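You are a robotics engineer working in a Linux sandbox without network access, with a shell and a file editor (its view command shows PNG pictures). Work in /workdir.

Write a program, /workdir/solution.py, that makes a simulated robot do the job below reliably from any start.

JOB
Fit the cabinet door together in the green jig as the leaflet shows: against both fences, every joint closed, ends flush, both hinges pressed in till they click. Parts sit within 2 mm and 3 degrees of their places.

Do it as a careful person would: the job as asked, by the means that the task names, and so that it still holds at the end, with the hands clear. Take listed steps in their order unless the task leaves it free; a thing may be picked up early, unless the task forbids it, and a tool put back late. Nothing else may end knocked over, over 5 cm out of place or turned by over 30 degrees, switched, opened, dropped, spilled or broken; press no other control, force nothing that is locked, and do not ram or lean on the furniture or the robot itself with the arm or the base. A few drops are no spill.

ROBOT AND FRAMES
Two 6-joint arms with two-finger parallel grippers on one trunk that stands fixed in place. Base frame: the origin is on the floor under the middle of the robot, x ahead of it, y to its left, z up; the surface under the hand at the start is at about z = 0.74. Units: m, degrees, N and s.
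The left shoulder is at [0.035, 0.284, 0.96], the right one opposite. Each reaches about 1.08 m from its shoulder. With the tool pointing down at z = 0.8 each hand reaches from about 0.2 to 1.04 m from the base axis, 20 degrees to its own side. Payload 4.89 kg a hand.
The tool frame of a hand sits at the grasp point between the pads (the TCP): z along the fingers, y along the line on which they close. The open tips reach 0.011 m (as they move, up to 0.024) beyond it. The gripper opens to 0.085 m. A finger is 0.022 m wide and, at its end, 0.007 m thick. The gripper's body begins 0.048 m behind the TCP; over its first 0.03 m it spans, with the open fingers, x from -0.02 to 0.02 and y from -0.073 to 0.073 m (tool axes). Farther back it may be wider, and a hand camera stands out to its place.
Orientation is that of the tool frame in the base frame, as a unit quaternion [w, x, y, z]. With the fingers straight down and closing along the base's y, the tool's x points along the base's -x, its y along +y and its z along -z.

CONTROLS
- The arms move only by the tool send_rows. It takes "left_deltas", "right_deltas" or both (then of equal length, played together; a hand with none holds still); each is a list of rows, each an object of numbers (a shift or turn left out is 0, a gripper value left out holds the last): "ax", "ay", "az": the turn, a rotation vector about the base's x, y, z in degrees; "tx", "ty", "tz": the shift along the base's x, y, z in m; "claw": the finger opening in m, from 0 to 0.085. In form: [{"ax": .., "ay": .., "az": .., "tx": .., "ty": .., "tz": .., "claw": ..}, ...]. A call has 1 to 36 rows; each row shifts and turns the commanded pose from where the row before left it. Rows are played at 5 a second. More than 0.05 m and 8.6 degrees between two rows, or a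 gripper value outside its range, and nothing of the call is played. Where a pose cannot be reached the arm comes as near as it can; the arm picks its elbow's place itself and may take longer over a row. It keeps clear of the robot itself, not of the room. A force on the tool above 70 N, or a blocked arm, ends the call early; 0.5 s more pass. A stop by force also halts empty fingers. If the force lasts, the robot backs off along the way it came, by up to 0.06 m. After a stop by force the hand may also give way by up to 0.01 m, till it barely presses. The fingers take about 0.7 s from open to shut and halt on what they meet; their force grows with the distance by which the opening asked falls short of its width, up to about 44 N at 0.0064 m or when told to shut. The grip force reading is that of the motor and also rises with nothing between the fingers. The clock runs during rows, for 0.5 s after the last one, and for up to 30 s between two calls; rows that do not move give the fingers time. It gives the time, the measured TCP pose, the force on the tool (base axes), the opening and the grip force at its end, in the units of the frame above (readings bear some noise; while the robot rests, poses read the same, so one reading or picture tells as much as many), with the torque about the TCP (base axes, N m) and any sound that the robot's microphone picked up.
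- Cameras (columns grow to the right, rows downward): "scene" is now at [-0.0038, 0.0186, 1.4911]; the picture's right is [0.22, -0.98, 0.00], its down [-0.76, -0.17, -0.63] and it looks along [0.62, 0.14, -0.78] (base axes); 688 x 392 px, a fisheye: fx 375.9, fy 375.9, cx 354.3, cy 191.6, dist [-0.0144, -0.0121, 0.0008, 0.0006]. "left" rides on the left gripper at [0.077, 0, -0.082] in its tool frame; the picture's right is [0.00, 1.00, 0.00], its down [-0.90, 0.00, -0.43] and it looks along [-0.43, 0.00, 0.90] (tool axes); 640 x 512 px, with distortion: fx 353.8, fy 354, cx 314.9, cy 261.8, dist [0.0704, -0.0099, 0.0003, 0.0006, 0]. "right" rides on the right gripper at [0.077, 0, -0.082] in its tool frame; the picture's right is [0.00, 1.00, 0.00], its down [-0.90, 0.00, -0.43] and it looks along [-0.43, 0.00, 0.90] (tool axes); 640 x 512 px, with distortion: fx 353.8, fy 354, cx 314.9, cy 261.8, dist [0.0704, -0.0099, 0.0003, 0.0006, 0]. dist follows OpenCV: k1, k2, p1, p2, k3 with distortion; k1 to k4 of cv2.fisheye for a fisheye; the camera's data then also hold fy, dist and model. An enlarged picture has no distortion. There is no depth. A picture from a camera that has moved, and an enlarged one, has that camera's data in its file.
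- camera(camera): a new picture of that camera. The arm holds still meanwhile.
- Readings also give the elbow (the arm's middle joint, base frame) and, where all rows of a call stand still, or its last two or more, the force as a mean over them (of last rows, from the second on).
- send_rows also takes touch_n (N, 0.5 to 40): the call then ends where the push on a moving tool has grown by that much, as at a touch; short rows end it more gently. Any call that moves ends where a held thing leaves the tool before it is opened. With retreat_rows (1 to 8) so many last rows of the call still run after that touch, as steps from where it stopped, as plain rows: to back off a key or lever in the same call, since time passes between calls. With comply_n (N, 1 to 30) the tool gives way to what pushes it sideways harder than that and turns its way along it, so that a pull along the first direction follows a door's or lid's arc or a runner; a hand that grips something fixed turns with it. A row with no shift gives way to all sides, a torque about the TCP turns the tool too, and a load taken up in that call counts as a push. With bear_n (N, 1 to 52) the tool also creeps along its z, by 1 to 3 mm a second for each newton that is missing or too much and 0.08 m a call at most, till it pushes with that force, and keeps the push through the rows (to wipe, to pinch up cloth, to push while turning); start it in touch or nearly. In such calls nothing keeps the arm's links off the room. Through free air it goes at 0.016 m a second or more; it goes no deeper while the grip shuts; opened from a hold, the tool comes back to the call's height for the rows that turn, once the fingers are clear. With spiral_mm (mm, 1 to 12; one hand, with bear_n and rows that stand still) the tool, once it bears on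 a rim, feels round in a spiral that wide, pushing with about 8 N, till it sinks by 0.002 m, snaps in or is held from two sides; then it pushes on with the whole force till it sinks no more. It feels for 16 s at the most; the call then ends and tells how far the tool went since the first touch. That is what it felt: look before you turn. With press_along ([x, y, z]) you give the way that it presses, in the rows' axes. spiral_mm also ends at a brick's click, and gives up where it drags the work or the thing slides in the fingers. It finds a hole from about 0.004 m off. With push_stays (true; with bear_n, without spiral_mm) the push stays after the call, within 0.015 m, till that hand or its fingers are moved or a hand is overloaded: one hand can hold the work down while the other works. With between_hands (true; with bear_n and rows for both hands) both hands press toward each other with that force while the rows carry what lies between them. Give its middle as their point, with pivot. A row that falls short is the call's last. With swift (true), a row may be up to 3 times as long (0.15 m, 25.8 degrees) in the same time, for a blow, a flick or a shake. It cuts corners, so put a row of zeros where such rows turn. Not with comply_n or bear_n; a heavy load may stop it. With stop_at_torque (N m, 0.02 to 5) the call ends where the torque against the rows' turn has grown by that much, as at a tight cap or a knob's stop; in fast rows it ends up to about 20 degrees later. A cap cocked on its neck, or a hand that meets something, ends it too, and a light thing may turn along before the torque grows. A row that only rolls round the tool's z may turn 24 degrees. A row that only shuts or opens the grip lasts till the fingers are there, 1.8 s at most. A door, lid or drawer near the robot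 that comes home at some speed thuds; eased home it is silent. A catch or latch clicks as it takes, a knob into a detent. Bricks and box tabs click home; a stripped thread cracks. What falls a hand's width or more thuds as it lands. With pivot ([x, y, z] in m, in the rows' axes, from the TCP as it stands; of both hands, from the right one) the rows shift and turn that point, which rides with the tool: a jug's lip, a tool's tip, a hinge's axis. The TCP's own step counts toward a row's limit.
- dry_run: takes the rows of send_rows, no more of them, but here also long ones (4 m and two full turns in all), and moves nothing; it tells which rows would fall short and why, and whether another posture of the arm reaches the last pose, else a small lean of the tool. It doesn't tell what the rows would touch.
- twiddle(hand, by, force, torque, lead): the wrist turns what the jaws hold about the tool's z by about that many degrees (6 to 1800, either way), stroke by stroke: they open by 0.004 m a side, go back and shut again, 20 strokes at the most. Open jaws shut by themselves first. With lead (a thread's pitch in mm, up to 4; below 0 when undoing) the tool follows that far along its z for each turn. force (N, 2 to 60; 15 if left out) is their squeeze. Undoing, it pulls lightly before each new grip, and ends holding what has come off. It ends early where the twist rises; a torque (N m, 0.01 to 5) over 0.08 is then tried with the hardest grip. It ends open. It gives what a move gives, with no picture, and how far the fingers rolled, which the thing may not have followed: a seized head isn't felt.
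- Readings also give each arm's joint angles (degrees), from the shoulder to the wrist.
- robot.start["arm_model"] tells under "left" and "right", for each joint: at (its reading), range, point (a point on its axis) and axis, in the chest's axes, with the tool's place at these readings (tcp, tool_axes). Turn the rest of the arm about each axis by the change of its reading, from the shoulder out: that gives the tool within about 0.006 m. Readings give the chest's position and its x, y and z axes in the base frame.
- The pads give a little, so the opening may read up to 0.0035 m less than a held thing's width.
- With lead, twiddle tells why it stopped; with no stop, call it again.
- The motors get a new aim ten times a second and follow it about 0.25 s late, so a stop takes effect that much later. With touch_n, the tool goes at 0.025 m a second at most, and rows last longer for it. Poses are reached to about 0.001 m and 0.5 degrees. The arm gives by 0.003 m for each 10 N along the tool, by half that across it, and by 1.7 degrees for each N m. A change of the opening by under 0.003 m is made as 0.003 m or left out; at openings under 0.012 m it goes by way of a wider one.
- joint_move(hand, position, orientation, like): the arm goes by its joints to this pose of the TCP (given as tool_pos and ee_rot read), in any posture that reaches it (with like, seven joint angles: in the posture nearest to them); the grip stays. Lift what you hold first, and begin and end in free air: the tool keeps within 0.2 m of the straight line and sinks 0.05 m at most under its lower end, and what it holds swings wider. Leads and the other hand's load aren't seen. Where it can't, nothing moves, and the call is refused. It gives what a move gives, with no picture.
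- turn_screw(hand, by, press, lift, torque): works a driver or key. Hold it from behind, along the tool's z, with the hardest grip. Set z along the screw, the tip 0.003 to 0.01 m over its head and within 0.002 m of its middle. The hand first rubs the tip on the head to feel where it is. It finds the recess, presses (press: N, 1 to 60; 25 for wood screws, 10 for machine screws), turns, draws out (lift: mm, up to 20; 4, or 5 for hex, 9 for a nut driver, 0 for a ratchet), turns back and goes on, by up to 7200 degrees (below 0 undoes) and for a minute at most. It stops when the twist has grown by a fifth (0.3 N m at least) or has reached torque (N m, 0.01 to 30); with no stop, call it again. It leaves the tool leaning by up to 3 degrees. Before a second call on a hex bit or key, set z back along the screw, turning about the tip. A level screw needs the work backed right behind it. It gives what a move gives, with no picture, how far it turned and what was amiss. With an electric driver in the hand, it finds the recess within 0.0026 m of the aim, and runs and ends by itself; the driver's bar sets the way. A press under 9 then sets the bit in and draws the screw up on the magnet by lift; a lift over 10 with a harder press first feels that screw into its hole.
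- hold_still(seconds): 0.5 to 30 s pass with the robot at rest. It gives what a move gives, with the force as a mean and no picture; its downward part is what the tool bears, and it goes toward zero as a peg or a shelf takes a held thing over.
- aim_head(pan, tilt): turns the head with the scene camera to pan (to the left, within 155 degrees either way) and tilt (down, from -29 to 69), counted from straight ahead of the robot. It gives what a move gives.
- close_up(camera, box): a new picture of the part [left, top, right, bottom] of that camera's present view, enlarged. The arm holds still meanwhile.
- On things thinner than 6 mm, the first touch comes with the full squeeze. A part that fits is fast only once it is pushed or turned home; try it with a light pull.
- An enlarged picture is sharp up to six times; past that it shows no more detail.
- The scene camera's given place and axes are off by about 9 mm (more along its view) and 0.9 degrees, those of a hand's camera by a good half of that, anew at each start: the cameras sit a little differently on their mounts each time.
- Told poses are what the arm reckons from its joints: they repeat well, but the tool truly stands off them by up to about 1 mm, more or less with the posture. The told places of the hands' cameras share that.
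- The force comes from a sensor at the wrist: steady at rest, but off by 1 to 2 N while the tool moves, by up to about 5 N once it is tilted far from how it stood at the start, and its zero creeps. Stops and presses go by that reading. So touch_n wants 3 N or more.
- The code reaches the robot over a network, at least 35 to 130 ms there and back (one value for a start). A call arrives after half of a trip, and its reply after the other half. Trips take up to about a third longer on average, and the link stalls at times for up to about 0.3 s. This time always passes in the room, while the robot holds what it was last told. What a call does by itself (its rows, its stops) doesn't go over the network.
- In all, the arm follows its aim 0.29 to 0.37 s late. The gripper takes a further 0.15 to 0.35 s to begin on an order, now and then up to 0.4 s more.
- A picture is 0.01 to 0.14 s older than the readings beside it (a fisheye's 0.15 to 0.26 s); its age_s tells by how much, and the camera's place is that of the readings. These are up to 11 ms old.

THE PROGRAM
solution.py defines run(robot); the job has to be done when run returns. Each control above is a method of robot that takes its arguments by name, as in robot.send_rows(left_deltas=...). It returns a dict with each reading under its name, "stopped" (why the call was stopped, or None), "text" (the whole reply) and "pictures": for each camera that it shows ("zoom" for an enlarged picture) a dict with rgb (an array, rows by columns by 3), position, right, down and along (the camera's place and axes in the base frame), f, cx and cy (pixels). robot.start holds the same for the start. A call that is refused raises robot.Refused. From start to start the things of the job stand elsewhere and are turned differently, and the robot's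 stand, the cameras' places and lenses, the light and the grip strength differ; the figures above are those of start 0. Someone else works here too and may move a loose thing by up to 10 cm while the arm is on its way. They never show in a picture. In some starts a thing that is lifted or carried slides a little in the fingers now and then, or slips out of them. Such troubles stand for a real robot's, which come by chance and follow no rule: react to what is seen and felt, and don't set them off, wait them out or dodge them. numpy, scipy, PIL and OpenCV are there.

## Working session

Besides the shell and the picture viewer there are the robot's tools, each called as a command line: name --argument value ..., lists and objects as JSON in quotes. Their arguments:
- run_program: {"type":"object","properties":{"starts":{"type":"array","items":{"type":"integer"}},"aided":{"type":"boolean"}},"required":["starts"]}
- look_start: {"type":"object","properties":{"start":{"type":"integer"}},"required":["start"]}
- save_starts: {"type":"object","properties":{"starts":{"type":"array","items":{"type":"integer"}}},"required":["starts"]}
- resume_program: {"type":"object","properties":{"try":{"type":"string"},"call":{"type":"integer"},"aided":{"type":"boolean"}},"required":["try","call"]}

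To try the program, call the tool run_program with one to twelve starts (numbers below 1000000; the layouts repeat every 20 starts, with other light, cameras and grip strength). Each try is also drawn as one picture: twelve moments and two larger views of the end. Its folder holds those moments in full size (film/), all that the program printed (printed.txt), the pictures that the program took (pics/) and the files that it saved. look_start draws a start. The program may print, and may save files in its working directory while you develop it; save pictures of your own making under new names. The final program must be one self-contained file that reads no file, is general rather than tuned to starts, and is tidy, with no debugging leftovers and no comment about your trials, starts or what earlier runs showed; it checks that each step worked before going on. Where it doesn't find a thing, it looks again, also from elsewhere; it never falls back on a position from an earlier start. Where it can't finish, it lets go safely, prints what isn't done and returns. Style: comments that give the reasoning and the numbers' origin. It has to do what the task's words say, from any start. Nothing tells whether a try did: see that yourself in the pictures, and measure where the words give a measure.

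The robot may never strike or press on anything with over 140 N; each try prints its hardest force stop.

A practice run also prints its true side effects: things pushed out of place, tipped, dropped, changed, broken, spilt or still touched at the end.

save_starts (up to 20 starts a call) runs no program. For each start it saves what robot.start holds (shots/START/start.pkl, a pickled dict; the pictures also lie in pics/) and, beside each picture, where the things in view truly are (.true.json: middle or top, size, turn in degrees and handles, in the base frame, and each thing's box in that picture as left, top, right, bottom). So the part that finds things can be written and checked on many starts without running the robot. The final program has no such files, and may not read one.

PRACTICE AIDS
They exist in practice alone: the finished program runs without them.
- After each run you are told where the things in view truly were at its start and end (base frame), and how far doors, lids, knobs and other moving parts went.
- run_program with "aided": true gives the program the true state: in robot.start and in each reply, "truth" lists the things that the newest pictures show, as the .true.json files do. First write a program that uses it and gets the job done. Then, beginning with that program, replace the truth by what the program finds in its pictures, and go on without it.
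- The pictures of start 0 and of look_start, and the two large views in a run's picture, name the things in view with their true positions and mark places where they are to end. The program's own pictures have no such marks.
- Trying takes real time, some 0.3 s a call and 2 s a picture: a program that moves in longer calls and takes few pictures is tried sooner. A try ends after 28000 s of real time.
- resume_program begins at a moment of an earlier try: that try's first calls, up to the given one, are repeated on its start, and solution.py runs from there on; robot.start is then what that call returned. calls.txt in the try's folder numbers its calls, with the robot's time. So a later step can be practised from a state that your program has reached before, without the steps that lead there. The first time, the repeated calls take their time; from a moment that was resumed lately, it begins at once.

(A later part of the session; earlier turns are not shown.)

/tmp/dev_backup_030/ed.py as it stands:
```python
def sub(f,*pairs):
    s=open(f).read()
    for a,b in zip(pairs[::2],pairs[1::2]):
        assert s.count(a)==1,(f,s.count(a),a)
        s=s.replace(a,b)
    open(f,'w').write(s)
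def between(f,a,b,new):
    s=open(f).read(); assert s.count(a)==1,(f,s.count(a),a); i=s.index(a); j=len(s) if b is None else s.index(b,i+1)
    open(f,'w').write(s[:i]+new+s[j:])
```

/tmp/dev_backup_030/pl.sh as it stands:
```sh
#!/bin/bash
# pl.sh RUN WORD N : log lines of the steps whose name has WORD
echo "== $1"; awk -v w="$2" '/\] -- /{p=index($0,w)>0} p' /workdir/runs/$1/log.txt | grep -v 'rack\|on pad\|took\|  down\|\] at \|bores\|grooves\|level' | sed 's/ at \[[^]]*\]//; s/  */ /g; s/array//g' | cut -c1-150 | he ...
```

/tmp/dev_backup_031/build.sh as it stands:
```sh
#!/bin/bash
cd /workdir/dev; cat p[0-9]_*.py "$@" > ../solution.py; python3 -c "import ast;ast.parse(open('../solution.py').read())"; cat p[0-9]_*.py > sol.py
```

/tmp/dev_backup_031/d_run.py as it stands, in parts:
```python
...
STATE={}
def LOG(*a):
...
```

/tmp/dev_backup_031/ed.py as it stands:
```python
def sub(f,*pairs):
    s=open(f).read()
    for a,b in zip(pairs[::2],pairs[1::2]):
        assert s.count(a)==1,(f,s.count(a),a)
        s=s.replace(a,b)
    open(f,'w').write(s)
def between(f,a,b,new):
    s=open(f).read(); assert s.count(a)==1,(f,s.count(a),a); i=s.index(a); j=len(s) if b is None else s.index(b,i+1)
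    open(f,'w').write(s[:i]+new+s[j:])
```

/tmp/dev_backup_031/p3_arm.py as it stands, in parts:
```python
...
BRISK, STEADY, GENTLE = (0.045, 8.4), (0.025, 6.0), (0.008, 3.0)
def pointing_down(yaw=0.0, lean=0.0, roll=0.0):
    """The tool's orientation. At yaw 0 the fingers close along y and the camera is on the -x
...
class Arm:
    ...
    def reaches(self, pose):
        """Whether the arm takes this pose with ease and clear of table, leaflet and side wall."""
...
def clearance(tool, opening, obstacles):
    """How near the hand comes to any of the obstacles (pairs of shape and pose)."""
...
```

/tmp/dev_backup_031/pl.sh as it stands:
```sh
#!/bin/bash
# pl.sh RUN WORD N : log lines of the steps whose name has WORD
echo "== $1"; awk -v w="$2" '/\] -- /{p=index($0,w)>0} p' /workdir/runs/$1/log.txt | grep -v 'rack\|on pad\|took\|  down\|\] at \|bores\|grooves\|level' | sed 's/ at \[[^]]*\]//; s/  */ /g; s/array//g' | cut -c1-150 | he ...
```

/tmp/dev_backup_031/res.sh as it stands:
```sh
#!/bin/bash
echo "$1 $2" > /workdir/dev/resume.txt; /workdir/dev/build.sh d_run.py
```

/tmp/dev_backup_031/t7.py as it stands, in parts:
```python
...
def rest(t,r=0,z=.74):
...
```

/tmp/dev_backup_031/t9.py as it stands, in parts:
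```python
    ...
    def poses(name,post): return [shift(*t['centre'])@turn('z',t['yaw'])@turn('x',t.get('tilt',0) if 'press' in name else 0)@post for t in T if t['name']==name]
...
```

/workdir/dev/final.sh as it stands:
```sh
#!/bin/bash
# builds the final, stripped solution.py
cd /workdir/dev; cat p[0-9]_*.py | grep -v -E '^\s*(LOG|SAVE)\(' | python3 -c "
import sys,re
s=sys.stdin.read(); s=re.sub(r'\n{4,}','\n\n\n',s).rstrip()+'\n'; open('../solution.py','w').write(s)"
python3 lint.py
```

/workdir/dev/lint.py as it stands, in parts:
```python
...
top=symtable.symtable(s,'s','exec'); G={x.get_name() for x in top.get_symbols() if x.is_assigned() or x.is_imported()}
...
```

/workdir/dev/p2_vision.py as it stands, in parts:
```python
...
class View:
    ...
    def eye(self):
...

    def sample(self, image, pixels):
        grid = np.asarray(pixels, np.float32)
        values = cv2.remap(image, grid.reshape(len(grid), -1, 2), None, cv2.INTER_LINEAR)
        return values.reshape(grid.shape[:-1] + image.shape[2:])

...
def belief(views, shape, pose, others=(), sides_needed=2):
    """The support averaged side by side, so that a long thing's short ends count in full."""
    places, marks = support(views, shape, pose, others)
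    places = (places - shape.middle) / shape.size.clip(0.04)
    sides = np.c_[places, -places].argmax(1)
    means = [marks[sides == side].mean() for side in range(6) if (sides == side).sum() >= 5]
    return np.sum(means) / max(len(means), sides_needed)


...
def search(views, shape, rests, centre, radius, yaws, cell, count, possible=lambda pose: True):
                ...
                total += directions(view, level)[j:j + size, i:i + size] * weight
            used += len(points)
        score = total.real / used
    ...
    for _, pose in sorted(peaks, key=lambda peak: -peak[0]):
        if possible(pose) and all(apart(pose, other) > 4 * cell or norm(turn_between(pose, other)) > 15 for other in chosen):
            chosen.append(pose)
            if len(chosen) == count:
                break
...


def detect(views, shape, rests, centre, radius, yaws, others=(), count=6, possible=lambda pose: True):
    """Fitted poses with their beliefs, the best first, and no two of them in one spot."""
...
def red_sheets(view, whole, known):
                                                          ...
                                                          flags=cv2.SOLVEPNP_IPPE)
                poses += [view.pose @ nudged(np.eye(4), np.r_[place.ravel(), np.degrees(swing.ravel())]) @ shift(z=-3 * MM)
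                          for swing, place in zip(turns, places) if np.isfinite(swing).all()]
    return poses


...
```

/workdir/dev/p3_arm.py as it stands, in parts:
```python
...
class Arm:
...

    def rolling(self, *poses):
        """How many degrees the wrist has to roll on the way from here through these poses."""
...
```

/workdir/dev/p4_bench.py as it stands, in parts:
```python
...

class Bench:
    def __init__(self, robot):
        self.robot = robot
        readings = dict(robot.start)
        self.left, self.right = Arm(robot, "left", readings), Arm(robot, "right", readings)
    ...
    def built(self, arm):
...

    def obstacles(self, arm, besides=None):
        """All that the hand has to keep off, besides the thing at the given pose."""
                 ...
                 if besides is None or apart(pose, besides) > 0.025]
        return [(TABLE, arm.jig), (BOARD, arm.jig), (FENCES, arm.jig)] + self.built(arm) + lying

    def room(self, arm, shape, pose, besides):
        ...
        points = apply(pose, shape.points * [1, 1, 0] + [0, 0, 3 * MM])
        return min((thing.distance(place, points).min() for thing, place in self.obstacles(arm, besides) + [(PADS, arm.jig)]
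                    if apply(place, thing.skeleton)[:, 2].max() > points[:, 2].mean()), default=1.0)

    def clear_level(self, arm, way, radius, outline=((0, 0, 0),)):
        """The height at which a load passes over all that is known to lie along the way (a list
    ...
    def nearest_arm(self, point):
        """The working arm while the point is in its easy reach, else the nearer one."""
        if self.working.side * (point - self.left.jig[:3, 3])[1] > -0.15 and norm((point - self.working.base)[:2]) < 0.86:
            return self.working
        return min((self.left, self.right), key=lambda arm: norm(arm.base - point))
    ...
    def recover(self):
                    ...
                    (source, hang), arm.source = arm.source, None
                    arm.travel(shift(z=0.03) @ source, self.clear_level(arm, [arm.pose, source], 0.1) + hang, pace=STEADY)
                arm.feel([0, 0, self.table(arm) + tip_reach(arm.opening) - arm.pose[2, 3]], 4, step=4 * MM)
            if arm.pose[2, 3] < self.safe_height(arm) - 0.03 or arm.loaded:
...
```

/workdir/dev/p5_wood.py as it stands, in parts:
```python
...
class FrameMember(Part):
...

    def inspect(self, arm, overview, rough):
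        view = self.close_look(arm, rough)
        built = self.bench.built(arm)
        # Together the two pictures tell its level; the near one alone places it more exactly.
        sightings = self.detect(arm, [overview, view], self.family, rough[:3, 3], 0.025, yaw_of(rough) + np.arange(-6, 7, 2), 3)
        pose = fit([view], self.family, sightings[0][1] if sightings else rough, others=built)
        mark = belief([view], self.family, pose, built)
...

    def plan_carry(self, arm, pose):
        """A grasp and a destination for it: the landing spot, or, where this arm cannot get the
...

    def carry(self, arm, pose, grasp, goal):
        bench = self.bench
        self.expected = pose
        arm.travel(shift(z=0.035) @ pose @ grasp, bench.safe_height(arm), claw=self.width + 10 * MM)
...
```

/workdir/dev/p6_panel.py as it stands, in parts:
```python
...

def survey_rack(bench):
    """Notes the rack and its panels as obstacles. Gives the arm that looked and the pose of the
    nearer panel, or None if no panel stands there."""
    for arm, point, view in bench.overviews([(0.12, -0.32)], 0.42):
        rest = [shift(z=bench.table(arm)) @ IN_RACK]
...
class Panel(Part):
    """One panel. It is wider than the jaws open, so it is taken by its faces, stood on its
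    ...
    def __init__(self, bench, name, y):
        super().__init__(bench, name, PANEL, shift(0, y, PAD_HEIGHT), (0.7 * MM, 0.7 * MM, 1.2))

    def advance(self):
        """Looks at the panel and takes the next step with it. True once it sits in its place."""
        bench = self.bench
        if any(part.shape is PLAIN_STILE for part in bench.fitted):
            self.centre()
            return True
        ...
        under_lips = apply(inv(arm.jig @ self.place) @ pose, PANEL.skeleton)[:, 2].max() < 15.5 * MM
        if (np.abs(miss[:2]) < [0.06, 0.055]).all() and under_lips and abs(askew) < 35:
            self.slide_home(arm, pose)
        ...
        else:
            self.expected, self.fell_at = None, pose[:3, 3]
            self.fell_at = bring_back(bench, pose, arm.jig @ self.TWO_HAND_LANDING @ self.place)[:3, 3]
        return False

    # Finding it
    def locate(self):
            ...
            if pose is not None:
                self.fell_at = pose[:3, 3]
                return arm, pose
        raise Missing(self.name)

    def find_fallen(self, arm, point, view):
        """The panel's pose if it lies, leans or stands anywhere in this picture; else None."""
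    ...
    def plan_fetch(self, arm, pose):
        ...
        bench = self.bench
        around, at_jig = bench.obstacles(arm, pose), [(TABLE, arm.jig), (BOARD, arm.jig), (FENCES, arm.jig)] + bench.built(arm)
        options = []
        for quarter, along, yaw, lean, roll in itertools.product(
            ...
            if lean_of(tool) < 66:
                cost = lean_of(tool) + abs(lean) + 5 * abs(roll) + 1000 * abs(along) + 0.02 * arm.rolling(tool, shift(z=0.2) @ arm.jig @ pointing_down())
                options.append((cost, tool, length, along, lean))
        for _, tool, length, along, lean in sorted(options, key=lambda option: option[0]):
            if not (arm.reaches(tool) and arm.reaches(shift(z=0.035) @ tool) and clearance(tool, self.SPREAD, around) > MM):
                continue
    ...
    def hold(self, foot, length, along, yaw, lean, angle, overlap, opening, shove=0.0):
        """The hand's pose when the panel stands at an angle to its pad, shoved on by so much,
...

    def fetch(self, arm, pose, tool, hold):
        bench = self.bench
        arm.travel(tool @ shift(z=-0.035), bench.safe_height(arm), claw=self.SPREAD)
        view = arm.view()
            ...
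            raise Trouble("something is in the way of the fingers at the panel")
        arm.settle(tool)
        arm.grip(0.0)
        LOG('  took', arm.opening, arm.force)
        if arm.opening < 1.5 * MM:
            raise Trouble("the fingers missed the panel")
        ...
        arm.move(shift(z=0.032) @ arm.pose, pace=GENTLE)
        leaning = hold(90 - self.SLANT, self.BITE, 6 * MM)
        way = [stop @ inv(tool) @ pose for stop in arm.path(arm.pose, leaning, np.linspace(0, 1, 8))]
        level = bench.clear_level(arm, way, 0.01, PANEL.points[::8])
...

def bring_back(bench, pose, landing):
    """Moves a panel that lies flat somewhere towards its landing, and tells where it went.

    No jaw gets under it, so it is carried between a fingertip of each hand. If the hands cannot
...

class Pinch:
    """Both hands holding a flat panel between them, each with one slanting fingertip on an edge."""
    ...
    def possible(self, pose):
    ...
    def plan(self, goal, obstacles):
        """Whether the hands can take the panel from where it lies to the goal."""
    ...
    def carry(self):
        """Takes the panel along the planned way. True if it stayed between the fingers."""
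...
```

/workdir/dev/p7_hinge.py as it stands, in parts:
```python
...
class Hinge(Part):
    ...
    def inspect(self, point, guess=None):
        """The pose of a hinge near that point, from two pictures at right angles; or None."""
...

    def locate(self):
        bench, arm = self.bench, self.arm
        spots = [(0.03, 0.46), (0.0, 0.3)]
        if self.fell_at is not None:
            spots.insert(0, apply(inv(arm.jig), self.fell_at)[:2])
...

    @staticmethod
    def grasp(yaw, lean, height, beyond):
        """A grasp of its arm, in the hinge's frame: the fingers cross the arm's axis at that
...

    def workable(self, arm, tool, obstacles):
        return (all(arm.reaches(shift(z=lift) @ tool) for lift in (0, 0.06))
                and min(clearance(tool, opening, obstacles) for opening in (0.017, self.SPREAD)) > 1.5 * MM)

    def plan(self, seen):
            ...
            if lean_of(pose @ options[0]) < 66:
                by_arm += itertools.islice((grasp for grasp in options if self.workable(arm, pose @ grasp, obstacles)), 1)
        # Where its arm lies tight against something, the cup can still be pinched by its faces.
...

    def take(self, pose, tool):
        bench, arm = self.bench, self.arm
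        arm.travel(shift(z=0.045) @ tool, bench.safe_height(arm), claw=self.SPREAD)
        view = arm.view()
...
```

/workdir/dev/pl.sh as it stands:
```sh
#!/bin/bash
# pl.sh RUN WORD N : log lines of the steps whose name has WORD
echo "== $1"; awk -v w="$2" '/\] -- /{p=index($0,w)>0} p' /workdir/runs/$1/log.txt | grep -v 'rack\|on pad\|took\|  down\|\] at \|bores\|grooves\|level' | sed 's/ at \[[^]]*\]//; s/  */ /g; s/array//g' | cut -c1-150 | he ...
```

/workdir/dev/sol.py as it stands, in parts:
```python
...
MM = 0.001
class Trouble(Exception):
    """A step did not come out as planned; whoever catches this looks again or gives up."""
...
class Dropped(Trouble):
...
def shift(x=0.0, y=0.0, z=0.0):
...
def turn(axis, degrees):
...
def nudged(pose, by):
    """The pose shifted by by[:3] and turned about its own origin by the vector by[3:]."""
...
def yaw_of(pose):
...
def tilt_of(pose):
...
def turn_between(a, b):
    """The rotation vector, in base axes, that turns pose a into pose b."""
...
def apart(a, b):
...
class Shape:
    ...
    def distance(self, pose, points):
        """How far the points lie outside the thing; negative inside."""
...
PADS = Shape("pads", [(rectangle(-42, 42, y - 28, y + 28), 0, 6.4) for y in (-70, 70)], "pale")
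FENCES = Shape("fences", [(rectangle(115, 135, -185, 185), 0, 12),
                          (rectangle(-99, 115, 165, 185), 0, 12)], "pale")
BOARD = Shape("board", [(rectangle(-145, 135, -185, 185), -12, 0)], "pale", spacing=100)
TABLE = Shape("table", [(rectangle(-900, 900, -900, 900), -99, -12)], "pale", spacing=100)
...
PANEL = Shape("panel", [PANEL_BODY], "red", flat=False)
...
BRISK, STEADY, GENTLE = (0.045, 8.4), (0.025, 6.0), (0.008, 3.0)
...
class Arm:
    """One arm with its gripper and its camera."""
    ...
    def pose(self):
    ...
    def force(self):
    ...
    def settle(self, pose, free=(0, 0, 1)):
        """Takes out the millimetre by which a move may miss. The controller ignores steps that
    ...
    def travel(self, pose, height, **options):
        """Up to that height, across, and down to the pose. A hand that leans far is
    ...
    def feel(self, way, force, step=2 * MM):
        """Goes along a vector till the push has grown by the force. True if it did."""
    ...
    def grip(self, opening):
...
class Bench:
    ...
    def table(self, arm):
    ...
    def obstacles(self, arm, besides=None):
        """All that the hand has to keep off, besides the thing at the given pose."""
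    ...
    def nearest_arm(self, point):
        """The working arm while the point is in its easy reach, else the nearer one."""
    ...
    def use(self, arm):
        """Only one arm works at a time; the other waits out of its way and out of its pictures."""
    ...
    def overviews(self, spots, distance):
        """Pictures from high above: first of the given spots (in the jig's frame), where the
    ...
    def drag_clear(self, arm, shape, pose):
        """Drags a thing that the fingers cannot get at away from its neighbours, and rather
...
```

View /tmp/a.png

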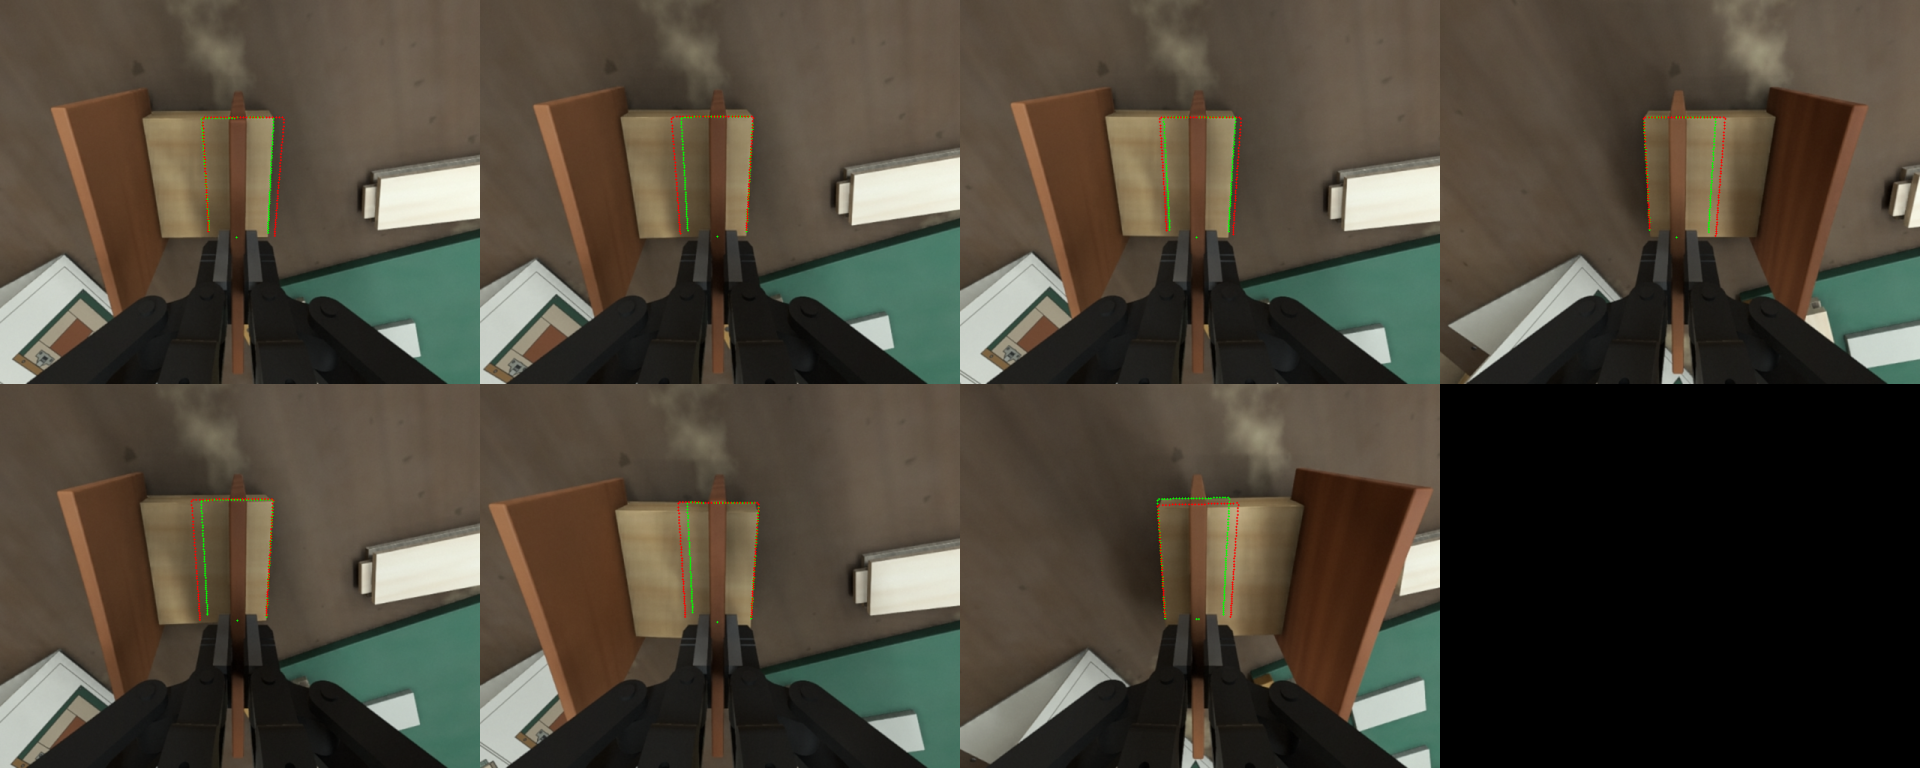

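```bash
cd /workdir/dev; cat > q.py <<'EOF'
from ed import *
sub('p6_panel.py','''def survey_rack(bench):
    """Notes the rack and its panels as obstacles. Gives the arm that looked and the pose of the
    nearer panel, or None if no panel stands there."""
    for arm, point, view in bench.overviews([(0.12, -0.32)], 0.42):''','''def survey_rack(bench, spot=(0.12, -0.32)):
    """Notes the rack and its panels as obstacles, looking first at that spot in the jig's frame.
    Gives the arm that looked and the pose of the nearer panel, or None if no panel stands there."""
    for arm, point, view in bench.overviews([spot], 0.42):''','''                self.fell_at = pose[:3, 3]
                return arm, pose
''','''                self.fell_at = pose[:3, 3]
                # Only the rack holds it so steep, and there it has to be taken exactly upright.
                racked = abs(tilt_of(pose) - 90) < 10 and survey_rack(bench, (inv(arm.jig) @ pose)[:2, 3])
                return racked or (arm, pose)
''','''        arm.settle(tool)
        arm.grip(0.0)
''','''        arm.settle(tool)
        unladen = arm.force[2]
        arm.grip(0.0)
''','''        leaning = hold(90 - self.SLANT, self.BITE, 6 * MM)
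        way =''','''        LOG('  weight', round(unladen - arm.force[2], 1))
        if abs(tilt_of(pose) - 90) < 10 and unladen - arm.force[2] > 1.7:
            # A panel weighs 0.5 N, and the rack in which it may have jammed 2 N. Moved aside and
            # lowered, a free panel meets the rack's top.
            arm.move(arm.pose @ shift(y=0.012), pace=GENTLE)
            if not arm.feel([0, 0, -0.012], 3):
                raise Trouble("the panel jammed in its rack")
        leaning = hold(90 - self.SLANT, self.BITE, 6 * MM)
        way =''','''        bench = self.bench
        arm.travel(tool @ shift(z=-0.035)''','''        bench = self.bench
        bench.use(arm)
        arm.travel(tool @ shift(z=-0.035)''','[0.06, 0.055]','[0.06, 0.075]','''        else:
            self.expected, self.fell_at = None, pose[:3, 3]
            self.fell_at = bring_back(bench, pose, arm.jig @ self.TWO_HAND_LANDING @ self.place)[:3, 3]
''','''        else:
            self.bring_back(arm, pose)
''','''(0.7 * MM, 0.7 * MM, 1.2))
''','''(0.7 * MM, 0.7 * MM, 1.2))
        self.pinched_at = None  # where both hands last tried to take it
''')
between('p6_panel.py','''

def bring_back''','''class Pinch''','''
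    def bring_back(self, arm, pose):
        """Moves a panel that lies flat somewhere towards its pad.

        No jaw gets under it, so it is carried between a fingertip of each hand. If the hands
        cannot turn it all the way, they turn it part way. If they cannot take it, or have just
        failed to, it is first dragged clear.
        """
        bench = self.bench
        self.expected, self.fell_at = None, pose[:3, 3]
        around = bench.obstacles(arm, pose) + [(PADS, arm.jig)]
        landing = arm.jig @ self.TWO_HAND_LANDING @ self.place
        here = shift(*pose[:2, 3], bench.table(arm)) @ turn("z", yaw_of(pose))
        halfway = sorted((here @ turn("z", angle) for angle in range(-90, 91, 10) if abs(angle) > 10),
                         key=lambda goal: -abs(goal[:3, 0] @ landing[:3, 0]))
        if self.pinched_at is None or apart(self.pinched_at, pose) > 0.015:
            for goal, quarter in itertools.product([landing, landing @ turn("z", 180)] + halfway, range(4)):
                pinch = Pinch(bench, pose, quarter)
                if pinch.plan(goal, around):
                    self.pinched_at = pose
                    if pinch.carry():
                        self.pinched_at, self.fell_at = None, goal[:3, 3]
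                    return
        self.pinched_at = None
        self.fell_at = bench.drag_clear(bench.nearest_arm(pose[:3, 3]), PANEL, pose)[:3, 3]


''')
EOF
python3 q.py; cat > hook.py <<'EOF'
del STATE['steps'][3:]
_move=Arm.move; count={}
def move(self,*poses,**o):
    part=STATE['steps'][0] if STATE['steps'] else None
    if self.loaded and isinstance(part,Panel) and abs(poses[0][2,3]-self.pose[2,3]-.032)<1e-4 and len(poses)==1:
        k=count[part.name]=count.get(part.name,0)+1
        if k in (2,3):
            _move(self,shift(z=.015 if k==2 else .032)@self.pose,pace=GENTLE)
            try: self.grip(.02)
            except Dropped: pass
            self.loaded=False; LOG('INJECTED'); raise Dropped(self.pose)
    return _move(self,*poses,**o)
Arm.move=move
_plan=Panel.plan_fetch
def plan_fetch(self,arm,pose):
    if self.name not in count: pose=pose@turn('x',7 if 'first' in self.name else -7)
    return _plan(self,arm,pose)
Panel.plan_fetch=plan_fetch
for p in STATE['steps']: p.pinched_at=None
EOF
./res.sh 032_start13 127
```

```text
(no output)
```

resume_program --try "032_start13" --call 127 --aided true

```text
start 13: the program ran to its end; ended at 395 s after 100 calls; force stops 0; side effects: none; picture: runs/038_start13/film.png
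truly, at the start (base frame, m): bored stile middle [0.778, 0.209, 0.749], turned -6.0 degrees; plain stile middle [0.798, 0.304, 0.749], turned 2.0 degrees; end rail middle [0.683, -0.402, 0.749], turned -102.0 degrees; middle rail middle [0.689, -0.292, 0.749], turned -101.0 degrees; end rail middle [0.777, -0.529, 0.749], turned 67.0 degrees; door panel middle [0.847, -0.369, 0.801], turned -90.0 degrees; door panel middle [0.911, -0.397, 0.801], turned -90.0 degrees; press-in hinge middle [0.72, 0.467, 0.749], turned 125.0 degrees; press-in hinge middle [0.867, 0.518, 0.749], turned 40.0 degrees; panel holder middle [0.879, -0.383, 0.757], turned -114.0 degrees
truly, at the end (base frame, m): bored stile middle [0.862, -0.05, 0.761], turned -90.0 degrees; plain stile middle [0.798, 0.304, 0.749], turned 2.0 degrees; end rail middle [0.775, 0.09, 0.761], turned -90.0 degrees; middle rail middle [0.775, -0.051, 0.761], turned -90.0 degrees; end rail middle [0.777, -0.529, 0.749], turned 67.0 degrees; door panel middle [0.774, 0.02, 0.761], turned -90.0 degrees; door panel middle [0.774, -0.121, 0.761], turned -90.0 degrees; press-in hinge middle [0.72, 0.467, 0.749], turned 125.0 degrees; hinge holder middle [0.791, 0.423, 0.751], turned 24.0 degrees
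```

```bash
cd /workdir/dev; R=$(ls ../runs | tail -1); ./pl.sh $R panel 90 | cut -c1-150
```

```text
== 038_start13
[127 211s] -- first panel
[133 220s] first panel right miss [ 71.98 -389.6 42.6 ] 54.0 yaw 69.5 tilt 90.0 err [ 2.59 -2.11 0.47] true yaw -90.0 tilt 90
[133 220s] plan 7 0.106 0 0 0
[135 224s] last look 0.37
[139 231s] weight 1.6
[139 231s] carry 0.049000000000000044
[145 248s] -- first panel
[148 253s] first panel right miss [-11.53 -21.54 -0. ] 0.14 yaw 0.1 tilt 0.0 err [0.27 0.01 0.87] true yaw -90.0 tilt 0
[155 266s] dragged [-0.31 -0.09 -0.14] [-1.8 -2.1 4. ]
[156 267s] -- first panel
[159 271s] first panel right miss [-0.4 -0.07 -0. ] 0.13 yaw 0.1 tilt 0.0 err [ 0.4 -0.53 0.87] true yaw -90.0 tilt 0
[193 329s] -- second panel
[197 334s] second panel right miss [ 131.74 -271.96 42.6 ] 54.04 yaw 69.6 tilt 90.0 err [-0.75 -0.47 0.47] true yaw 160.0 tilt 90
[197 334s] plan 7 0.106 0 0 0
[199 338s] last look 0.59
[204 346s] weight 1.7
[204 346s] carry 0.049000000000000044
[210 363s] -- second panel
[213 367s] second panel right miss [-11.62 -13.59 -0. ] 0.57 yaw 0.5 tilt 0.0 err [ 0.08 -0.05 0.87] true yaw -89.0 tilt 0
[219 379s] dragged [ 0. -0.64 -0.14] [-1.3 -2.2 4.1]
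[220 380s] -- second panel
[223 384s] second panel right miss [-0.34 -0.62 -0. ] 0.46 yaw 0.4 tilt 0.0 err [ 0.36 -0.07 0.87] true yaw -90.0 tilt 0
[223 384s] DONE
[226 391s] -- second panel
```

```bash
cd /workdir/dev; sed -i 's/if k in (2,3):/if k in (1,3):/; s/.015 if k==2/.015 if k==1/; s/if self.name not in count: pose=.*/if count.get(self.name)==1: pose=pose@turn("x",-6 if "first" in self.name else 7)/' hook.py
```

```text
(no output)
```

resume_program --try "032_start13" --call 127 --aided true

```text
start 13: the program ran to its end; ended at 615 s after 241 calls; force stops 0; side effects: none; picture: runs/039_start13/film.png
truly, at the start (base frame, m): bored stile middle [0.778, 0.209, 0.749], turned -6.0 degrees; plain stile middle [0.798, 0.304, 0.749], turned 2.0 degrees; end rail middle [0.683, -0.402, 0.749], turned -102.0 degrees; middle rail middle [0.689, -0.292, 0.749], turned -101.0 degrees; end rail middle [0.777, -0.529, 0.749], turned 67.0 degrees; door panel middle [0.847, -0.369, 0.801], turned -90.0 degrees; door panel middle [0.911, -0.397, 0.801], turned -90.0 degrees; press-in hinge middle [0.72, 0.467, 0.749], turned 125.0 degrees; press-in hinge middle [0.867, 0.518, 0.749], turned 40.0 degrees; panel holder middle [0.879, -0.383, 0.757], turned -114.0 degrees
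truly, at the end (base frame, m): bored stile middle [0.862, -0.05, 0.761], turned -90.0 degrees; plain stile middle [0.798, 0.304, 0.749], turned 2.0 degrees; end rail middle [0.775, 0.09, 0.761], turned -90.0 degrees; middle rail middle [0.775, -0.05, 0.761], turned -90.0 degrees; end rail middle [0.777, -0.529, 0.749], turned 67.0 degrees; door panel middle [0.775, 0.02, 0.761], turned -90.0 degrees; door panel middle [0.775, -0.12, 0.761], turned -90.0 degrees; press-in hinge middle [0.72, 0.467, 0.749], turned 125.0 degrees; hinge holder middle [0.791, 0.423, 0.751], turned 24.0 degrees
first panel: a part slipped out of the fingers
first panel: the panel jammed in its rack
first panel: a part slipped out of the fingers
second panel: a part slipped out of the fingers
second panel: the panel jammed in its rack
second panel: a part slipped out of the fingers
```

```bash
cd /workdir/dev; R=$(ls ../runs | tail -1); grep -e TROUBLE -e INJ -e weight -e "panel.*miss" -e fallen -e rack -e pinch -e "drag clear" ../runs/$R/log.txt | tr -s ' ' | sed 's/ at \[[^]]*\]//' | cut -c1-150
```

```text
[133 220s] rack 0.63 [0.64 0.5 0.13 0.12]
[133 220s] first panel right miss [ 72.03 -389.54 42.6 ] 53.99 yaw 69.5 tilt 90.0 err [ 2.64 -2.04 0.47] true yaw -90.0 tilt 90
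[141 233s] INJECTED
[141 233s] TROUBLE a part slipped out of the fingers
[144 239s] fallen rough 0.68 [ 0.85 -0.37 0.8 ]
[148 244s] fallen 0.65
[152 249s] rack 0.66 [0.61 0.57 0.11 0.11]
[152 249s] first panel right miss [ 71.81 -388.92 42.6 ] 53.91 yaw 69.4 tilt 90.0 err [ 0.41 -0.43 0.47] true yaw -1.0 tilt 90
[159 262s] weight 4.0
[161 266s] TROUBLE the panel jammed in its rack
[168 280s] fallen rough 0.7 [ 0.85 -0.37 0.8 ]
[172 285s] fallen 0.6
[176 290s] rack 0.63 [0.61 0.55 0.15]
[176 290s] first panel right miss [ 70.84 -389.08 42.6 ] 53.4 yaw 68.7 tilt 90.0 err [-0.57 0.37 0.47] true yaw -25.0 tilt 90
[184 304s] INJECTED
[184 304s] TROUBLE a part slipped out of the fingers
[187 309s] fallen rough 0.69 [ 0.85 -0.37 0.8 ]
[191 314s] fallen 0.64
[195 320s] rack 0.65 [0.62 0.57 0.13]
[195 320s] first panel right miss [ 70.96 -389.34 42.6 ] 53.68 yaw 69.1 tilt 90.0 err [-0.44 0.13 0.47] true yaw -159.0 tilt 90
[202 332s] weight 1.2
[211 354s] first panel right miss [-12.68 -21.98 -0. ] -0.14 yaw -0.2 tilt 0.0 err [ 0.11 -0.44 0.87] true yaw -90.0 tilt 0
[223 373s] first panel right miss [ 0.25 -0.22 -0. ] -0.11 yaw -0.1 tilt 0.0 err [ 0.04 -0.67 0.87] true yaw -90.0 tilt 0
[276 457s] rack 0.63 [0.63 0.16 0.11 0.08]
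[276 457s] second panel right miss [ 136.27 -274.18 42.6 ] 53.76 yaw 69.2 tilt 90.0 err [-0.23 -0.7 0.47] true yaw -18.0 tilt 90
[284 470s] INJECTED
[284 470s] TROUBLE a part slipped out of the fingers
[287 476s] fallen rough 0.64 [ 0.91 -0.39 0.8 ]
[291 481s] fallen 0.61
[295 486s] rack 0.63 [0.64 0.17 0.09 0.08]
[295 486s] second panel right miss [ 143.01 -271.61 42.6 ] 53.77 yaw 69.2 tilt 90.0 err [-0.09 -0. 0.47] true yaw -13.0 tilt 90
[302 498s] weight 1.9
[304 502s] TROUBLE the panel jammed in its rack
[311 515s] fallen rough 0.64 [ 0.92 -0.39 0.8 ]
[315 520s] fallen 0.61
[319 525s] rack 0.62 [0.63 0.17 0.09 0.08]
[319 525s] second panel right miss [ 142.98 -271.45 42.6 ] 53.49 yaw 68.8 tilt 90.0 err [-0.12 -0.82 0.47] true yaw -9.0 tilt 90
[326 538s] INJECTED
[326 538s] TROUBLE a part slipped out of the fingers
[329 543s] fallen rough 0.65 [ 0.91 -0.4 0.8 ]
[333 548s] fallen 0.61
[337 554s] rack 0.62 [0.64 0.18 0.14 0.1 0.07]
[337 554s] second panel right miss [ 141.77 -274.86 42.6 ] 53.06 yaw 68.3 tilt 90.0 err [-0.32 -0.2 0.47] true yaw -18.0 tilt 90
[344 566s] weight 1.2
[353 587s] second panel right miss [-12.72 -14.04 -0. ] -0.07 yaw -0.1 tilt 0.0 err [-0.03 -0.49 0.87] true yaw -90.0 tilt 0
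[364 605s] second panel right miss [ 0.37 0.03 -0. ] -0.14 yaw -0.2 tilt 0.0 err [ 0.07 -0.42 0.87] true yaw -90.0 tilt 0
```

```bash
cd /workdir/dev; rm -f hook.py; cat > q.py <<'EOF'
from ed import *
sub('p6_panel.py','''        unladen = arm.force[2]
''','','''        LOG('  weight', round(unladen - arm.force[2], 1))
        if abs(tilt_of(pose) - 90) < 10 and unladen - arm.force[2] > 1.7:
            # A panel weighs 0.5 N, and the rack in which it may have jammed 2 N. Moved aside and
            # lowered, a free panel meets the rack's top.
''','''        if abs(tilt_of(pose) - 90) < 1:
            # If it has jammed in its slot, the rack has come along, too light to be felt. Moved
            # aside and lowered, a free panel meets the rack's top, which is now 6 mm below it.
''','''        around, at_jig = bench.obstacles(arm, pose), [(TABLE, arm.jig), (BOARD, arm.jig), (FENCES, arm.jig)] + bench.built(arm)
''','''        around, at_jig = bench.obstacles(arm, pose), bench.fixed(arm)
        over_jig = shift(z=0.2) @ arm.jig @ pointing_down()
''','''arm.rolling(tool, shift(z=0.2) @ arm.jig @ pointing_down())''','''arm.rolling(tool, over_jig)''',
'''if not (arm.reaches(tool) and arm.reaches(shift(z=0.035) @ tool) and clearance(tool, self.SPREAD, around) > MM):''','''if not arm.gets_at(tool, self.SPREAD, around, MM):''')
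sub('p3_arm.py','''    def rolling(self''','''    def gets_at(self, tool, opening, obstacles, margin, lift=0.035):
        """Whether the hand can come down to this pose and keep the margin to all obstacles."""
        return (self.reaches(tool) and self.reaches(shift(z=lift) @ tool)
                and clearance(tool, opening, obstacles) > margin)

    def rolling(self''')
between('p5_wood.py','    def workable(','    def plan_carry','')
s=open('p5_wood.py').read().replace('self.workable(arm, ','arm.gets_at('); open('p5_wood.py','w').write(s)
sub('p5_wood.py','''        sightings = self.detect(arm, [overview, view], self.family, rough[:3, 3], 0.025, yaw_of(rough) + np.arange(-6, 7, 2), 3)
''','''        yaws = yaw_of(rough) + np.arange(-6, 7, 2)
        sightings = self.detect(arm, [overview, view], self.family, rough[:3, 3], 0.025, yaws, 3)
''','''    def locate(self):
''','''    def locate(self):
        """The arm that sees the part, and the part's pose. The search begins where it was last
        put or lost, goes on beside the jig (stiles left, rails right), and then takes in all."""
''','''    def inspect(self, arm, overview, rough):
''','''    def inspect(self, arm, overview, rough):
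        """The exact pose of a thing sighted from afar, if it is the part wanted; else None."""
''','''    def carry(self, arm, pose, grasp, goal):
''','''    def carry(self, arm, pose, grasp, goal):
        """Takes the part to the goal and lowers it there till it is felt to rest."""
''')
sub('p7_hinge.py','''        return (all(arm.reaches(shift(z=lift) @ tool) for lift in (0, 0.06))
                and min(clearance(tool, opening, obstacles) for opening in (0.017, self.SPREAD)) > 1.5 * MM)
''','''        return all(arm.gets_at(tool, opening, obstacles, 1.5 * MM, lift=0.06) for opening in (0.017, self.SPREAD))
''','''    def locate(self):
''','''    def locate(self):
        """The pose of a loose hinge: the one last handled, or else one of those that glint."""
''','''    def take(self, pose, tool):
''','''    def take(self, pose, tool):
        """Makes sure that the hinge is still there, grips it and lifts it off its ground."""
''')
sub('p6_panel.py','''    def locate(self):
''','''    def locate(self):
        """The arm that sees the panel, and the panel's pose: on its pad, in the rack or fallen."""
''','''    def fetch(self, arm, pose, tool, hold):
''','''    def fetch(self, arm, pose, tool, hold):
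        """Makes sure that the panel is still there, takes it, and lays it on its pad."""
''')
sub('p2_vision.py','''        if possible(pose) and all(apart(pose, other) > 4 * cell or norm(turn_between(pose, other)) > 15 for other in chosen):
''','''        if possible(pose) and all(apart(pose, other) > 4 * cell or norm(turn_between(pose, other)) > 15
                                  for other in chosen):
''','''                poses += [view.pose @ nudged(np.eye(4), np.r_[place.ravel(), np.degrees(swing.ravel())]) @ shift(z=-3 * MM)
                          for swing, place in zip(turns, places) if np.isfinite(swing).all()]
    return poses
''','''                poses += [nudged(np.eye(4), np.r_[place.ravel(), np.degrees(swing.ravel())])
                          for swing, place in zip(turns, places) if np.isfinite(swing).all()]
    return [view.pose @ pose @ shift(z=-3 * MM) for pose in poses]
''','''    """The support averaged side by side, so that a long thing's short ends count in full."""
''','''    """The support averaged side by side, so that a long thing's short ends count in full.

    A thing in plain view scores 0.75 or more, and one with a side hidden about 0.6; an outline
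    that meets a stray edge or two stays near 0.3. The limits set on it lie between these.
    """
''','''    def sample(self, image, pixels):''','''    @staticmethod
    def sample(image, pixels):''')
sub('p4_bench.py','''    def obstacles(self, arm, besides=None):''','''    def fixed(self, arm):
        return [(TABLE, arm.jig), (BOARD, arm.jig), (FENCES, arm.jig)] + self.built(arm)

    def obstacles(self, arm, besides=None):''','''        return [(TABLE, arm.jig), (BOARD, arm.jig), (FENCES, arm.jig)] + self.built(arm) + lying''','''        return self.fixed(arm) + lying''',
'''        return min((thing.distance(place, points).min() for thing, place in self.obstacles(arm, besides) + [(PADS, arm.jig)]
''','''        around = self.obstacles(arm, besides) + [(PADS, arm.jig)]
        return min((thing.distance(place, points).min() for thing, place in around
''','''        if self.working.side * (point - self.left.jig[:3, 3])[1] > -0.15 and norm((point - self.working.base)[:2]) < 0.86:
''','''        across = self.working.side * (self.left.jig[1, 3] - point[1])
        if across < 0.15 and norm((point - self.working.base)[:2]) < 0.86:
''','''                    arm.travel(shift(z=0.03) @ source, self.clear_level(arm, [arm.pose, source], 0.1) + hang, pace=STEADY)
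''','''                    level = self.clear_level(arm, [arm.pose, source], 0.1)
                    arm.travel(shift(z=0.03) @ source, level + hang, pace=STEADY)
''','''class Bench:
''','''class Bench:
    """The workplace as far as it has been seen, and the ways of moving about in it."""

''')
EOF
python3 q.py; ./final.sh; ./build.sh d_run.py; cat score.py | head -30
```

```text
2123 lines; debug words: []
LONG 1587 121 cost = lean_of(tool) + abs(lean) + 5 * abs(roll) + 1000 * abs(along) +
LONG 1954 122 by_arm += itertools.islice((grasp for grasp in options if self.workabl
UNUSED __init__ {'self'}
UNUSED table {'self'}
UNUSED let_go {'self'}
never used: {'run'}
# score.py N : digest of last N runs from the last aided view
import sys,glob,pickle,numpy as np,re
np.set_printoptions(precision=0,suppress=True,linewidth=200)
P={'bored stile':[(87,0)],'plain stile':[(-87,0)],'end rail':[(0,140),(0,-140)],'middle rail':[(0,0)],'door panel':[(0,70),(0,-70)],'press-in hinge':[(94.5,100),(94.5,-100)]}
for d in sorted(glob.glob('/workdir/runs/*'))[-int(sys.argv[1]):]:
    L=open(d+'/log.txt').read().splitlines()
    V=pickle.load(open(d+'/views.pkl','rb')); v=V[max(V)]; j=(np.round(v['jig'][:2,3]/.025)*25)
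    print('==',d[14:],sum('-- ' in l for l in L),'rounds',L[-1][:12],'DONE' if any('DONE' in l for l in L) else 'NOT DONE')
    if v['truth']:
        out=[]
        for t in v['truth']:
            if t['name'] in P:
                c=np.array(t['centre'])*1e3; e=min((c[:2]-j-p for p in P[t['name']]),key=np.linalg.norm); out.append(f"{t['name'][0]}{e[0]:+.0f}{e[1]:+.0f}"+('' if round(c[2]) in(761,762,802) else f"z{c[2]:.0f}"))
        print('  ',' '.join(out))
    for l in L:
        if re.search('TROUBLE|GAVE|spiral|firmer|slanted|reach'+('|'+sys.argv[2] if len(sys.argv)>2 else ''),l): print('  ',l[:170])
```

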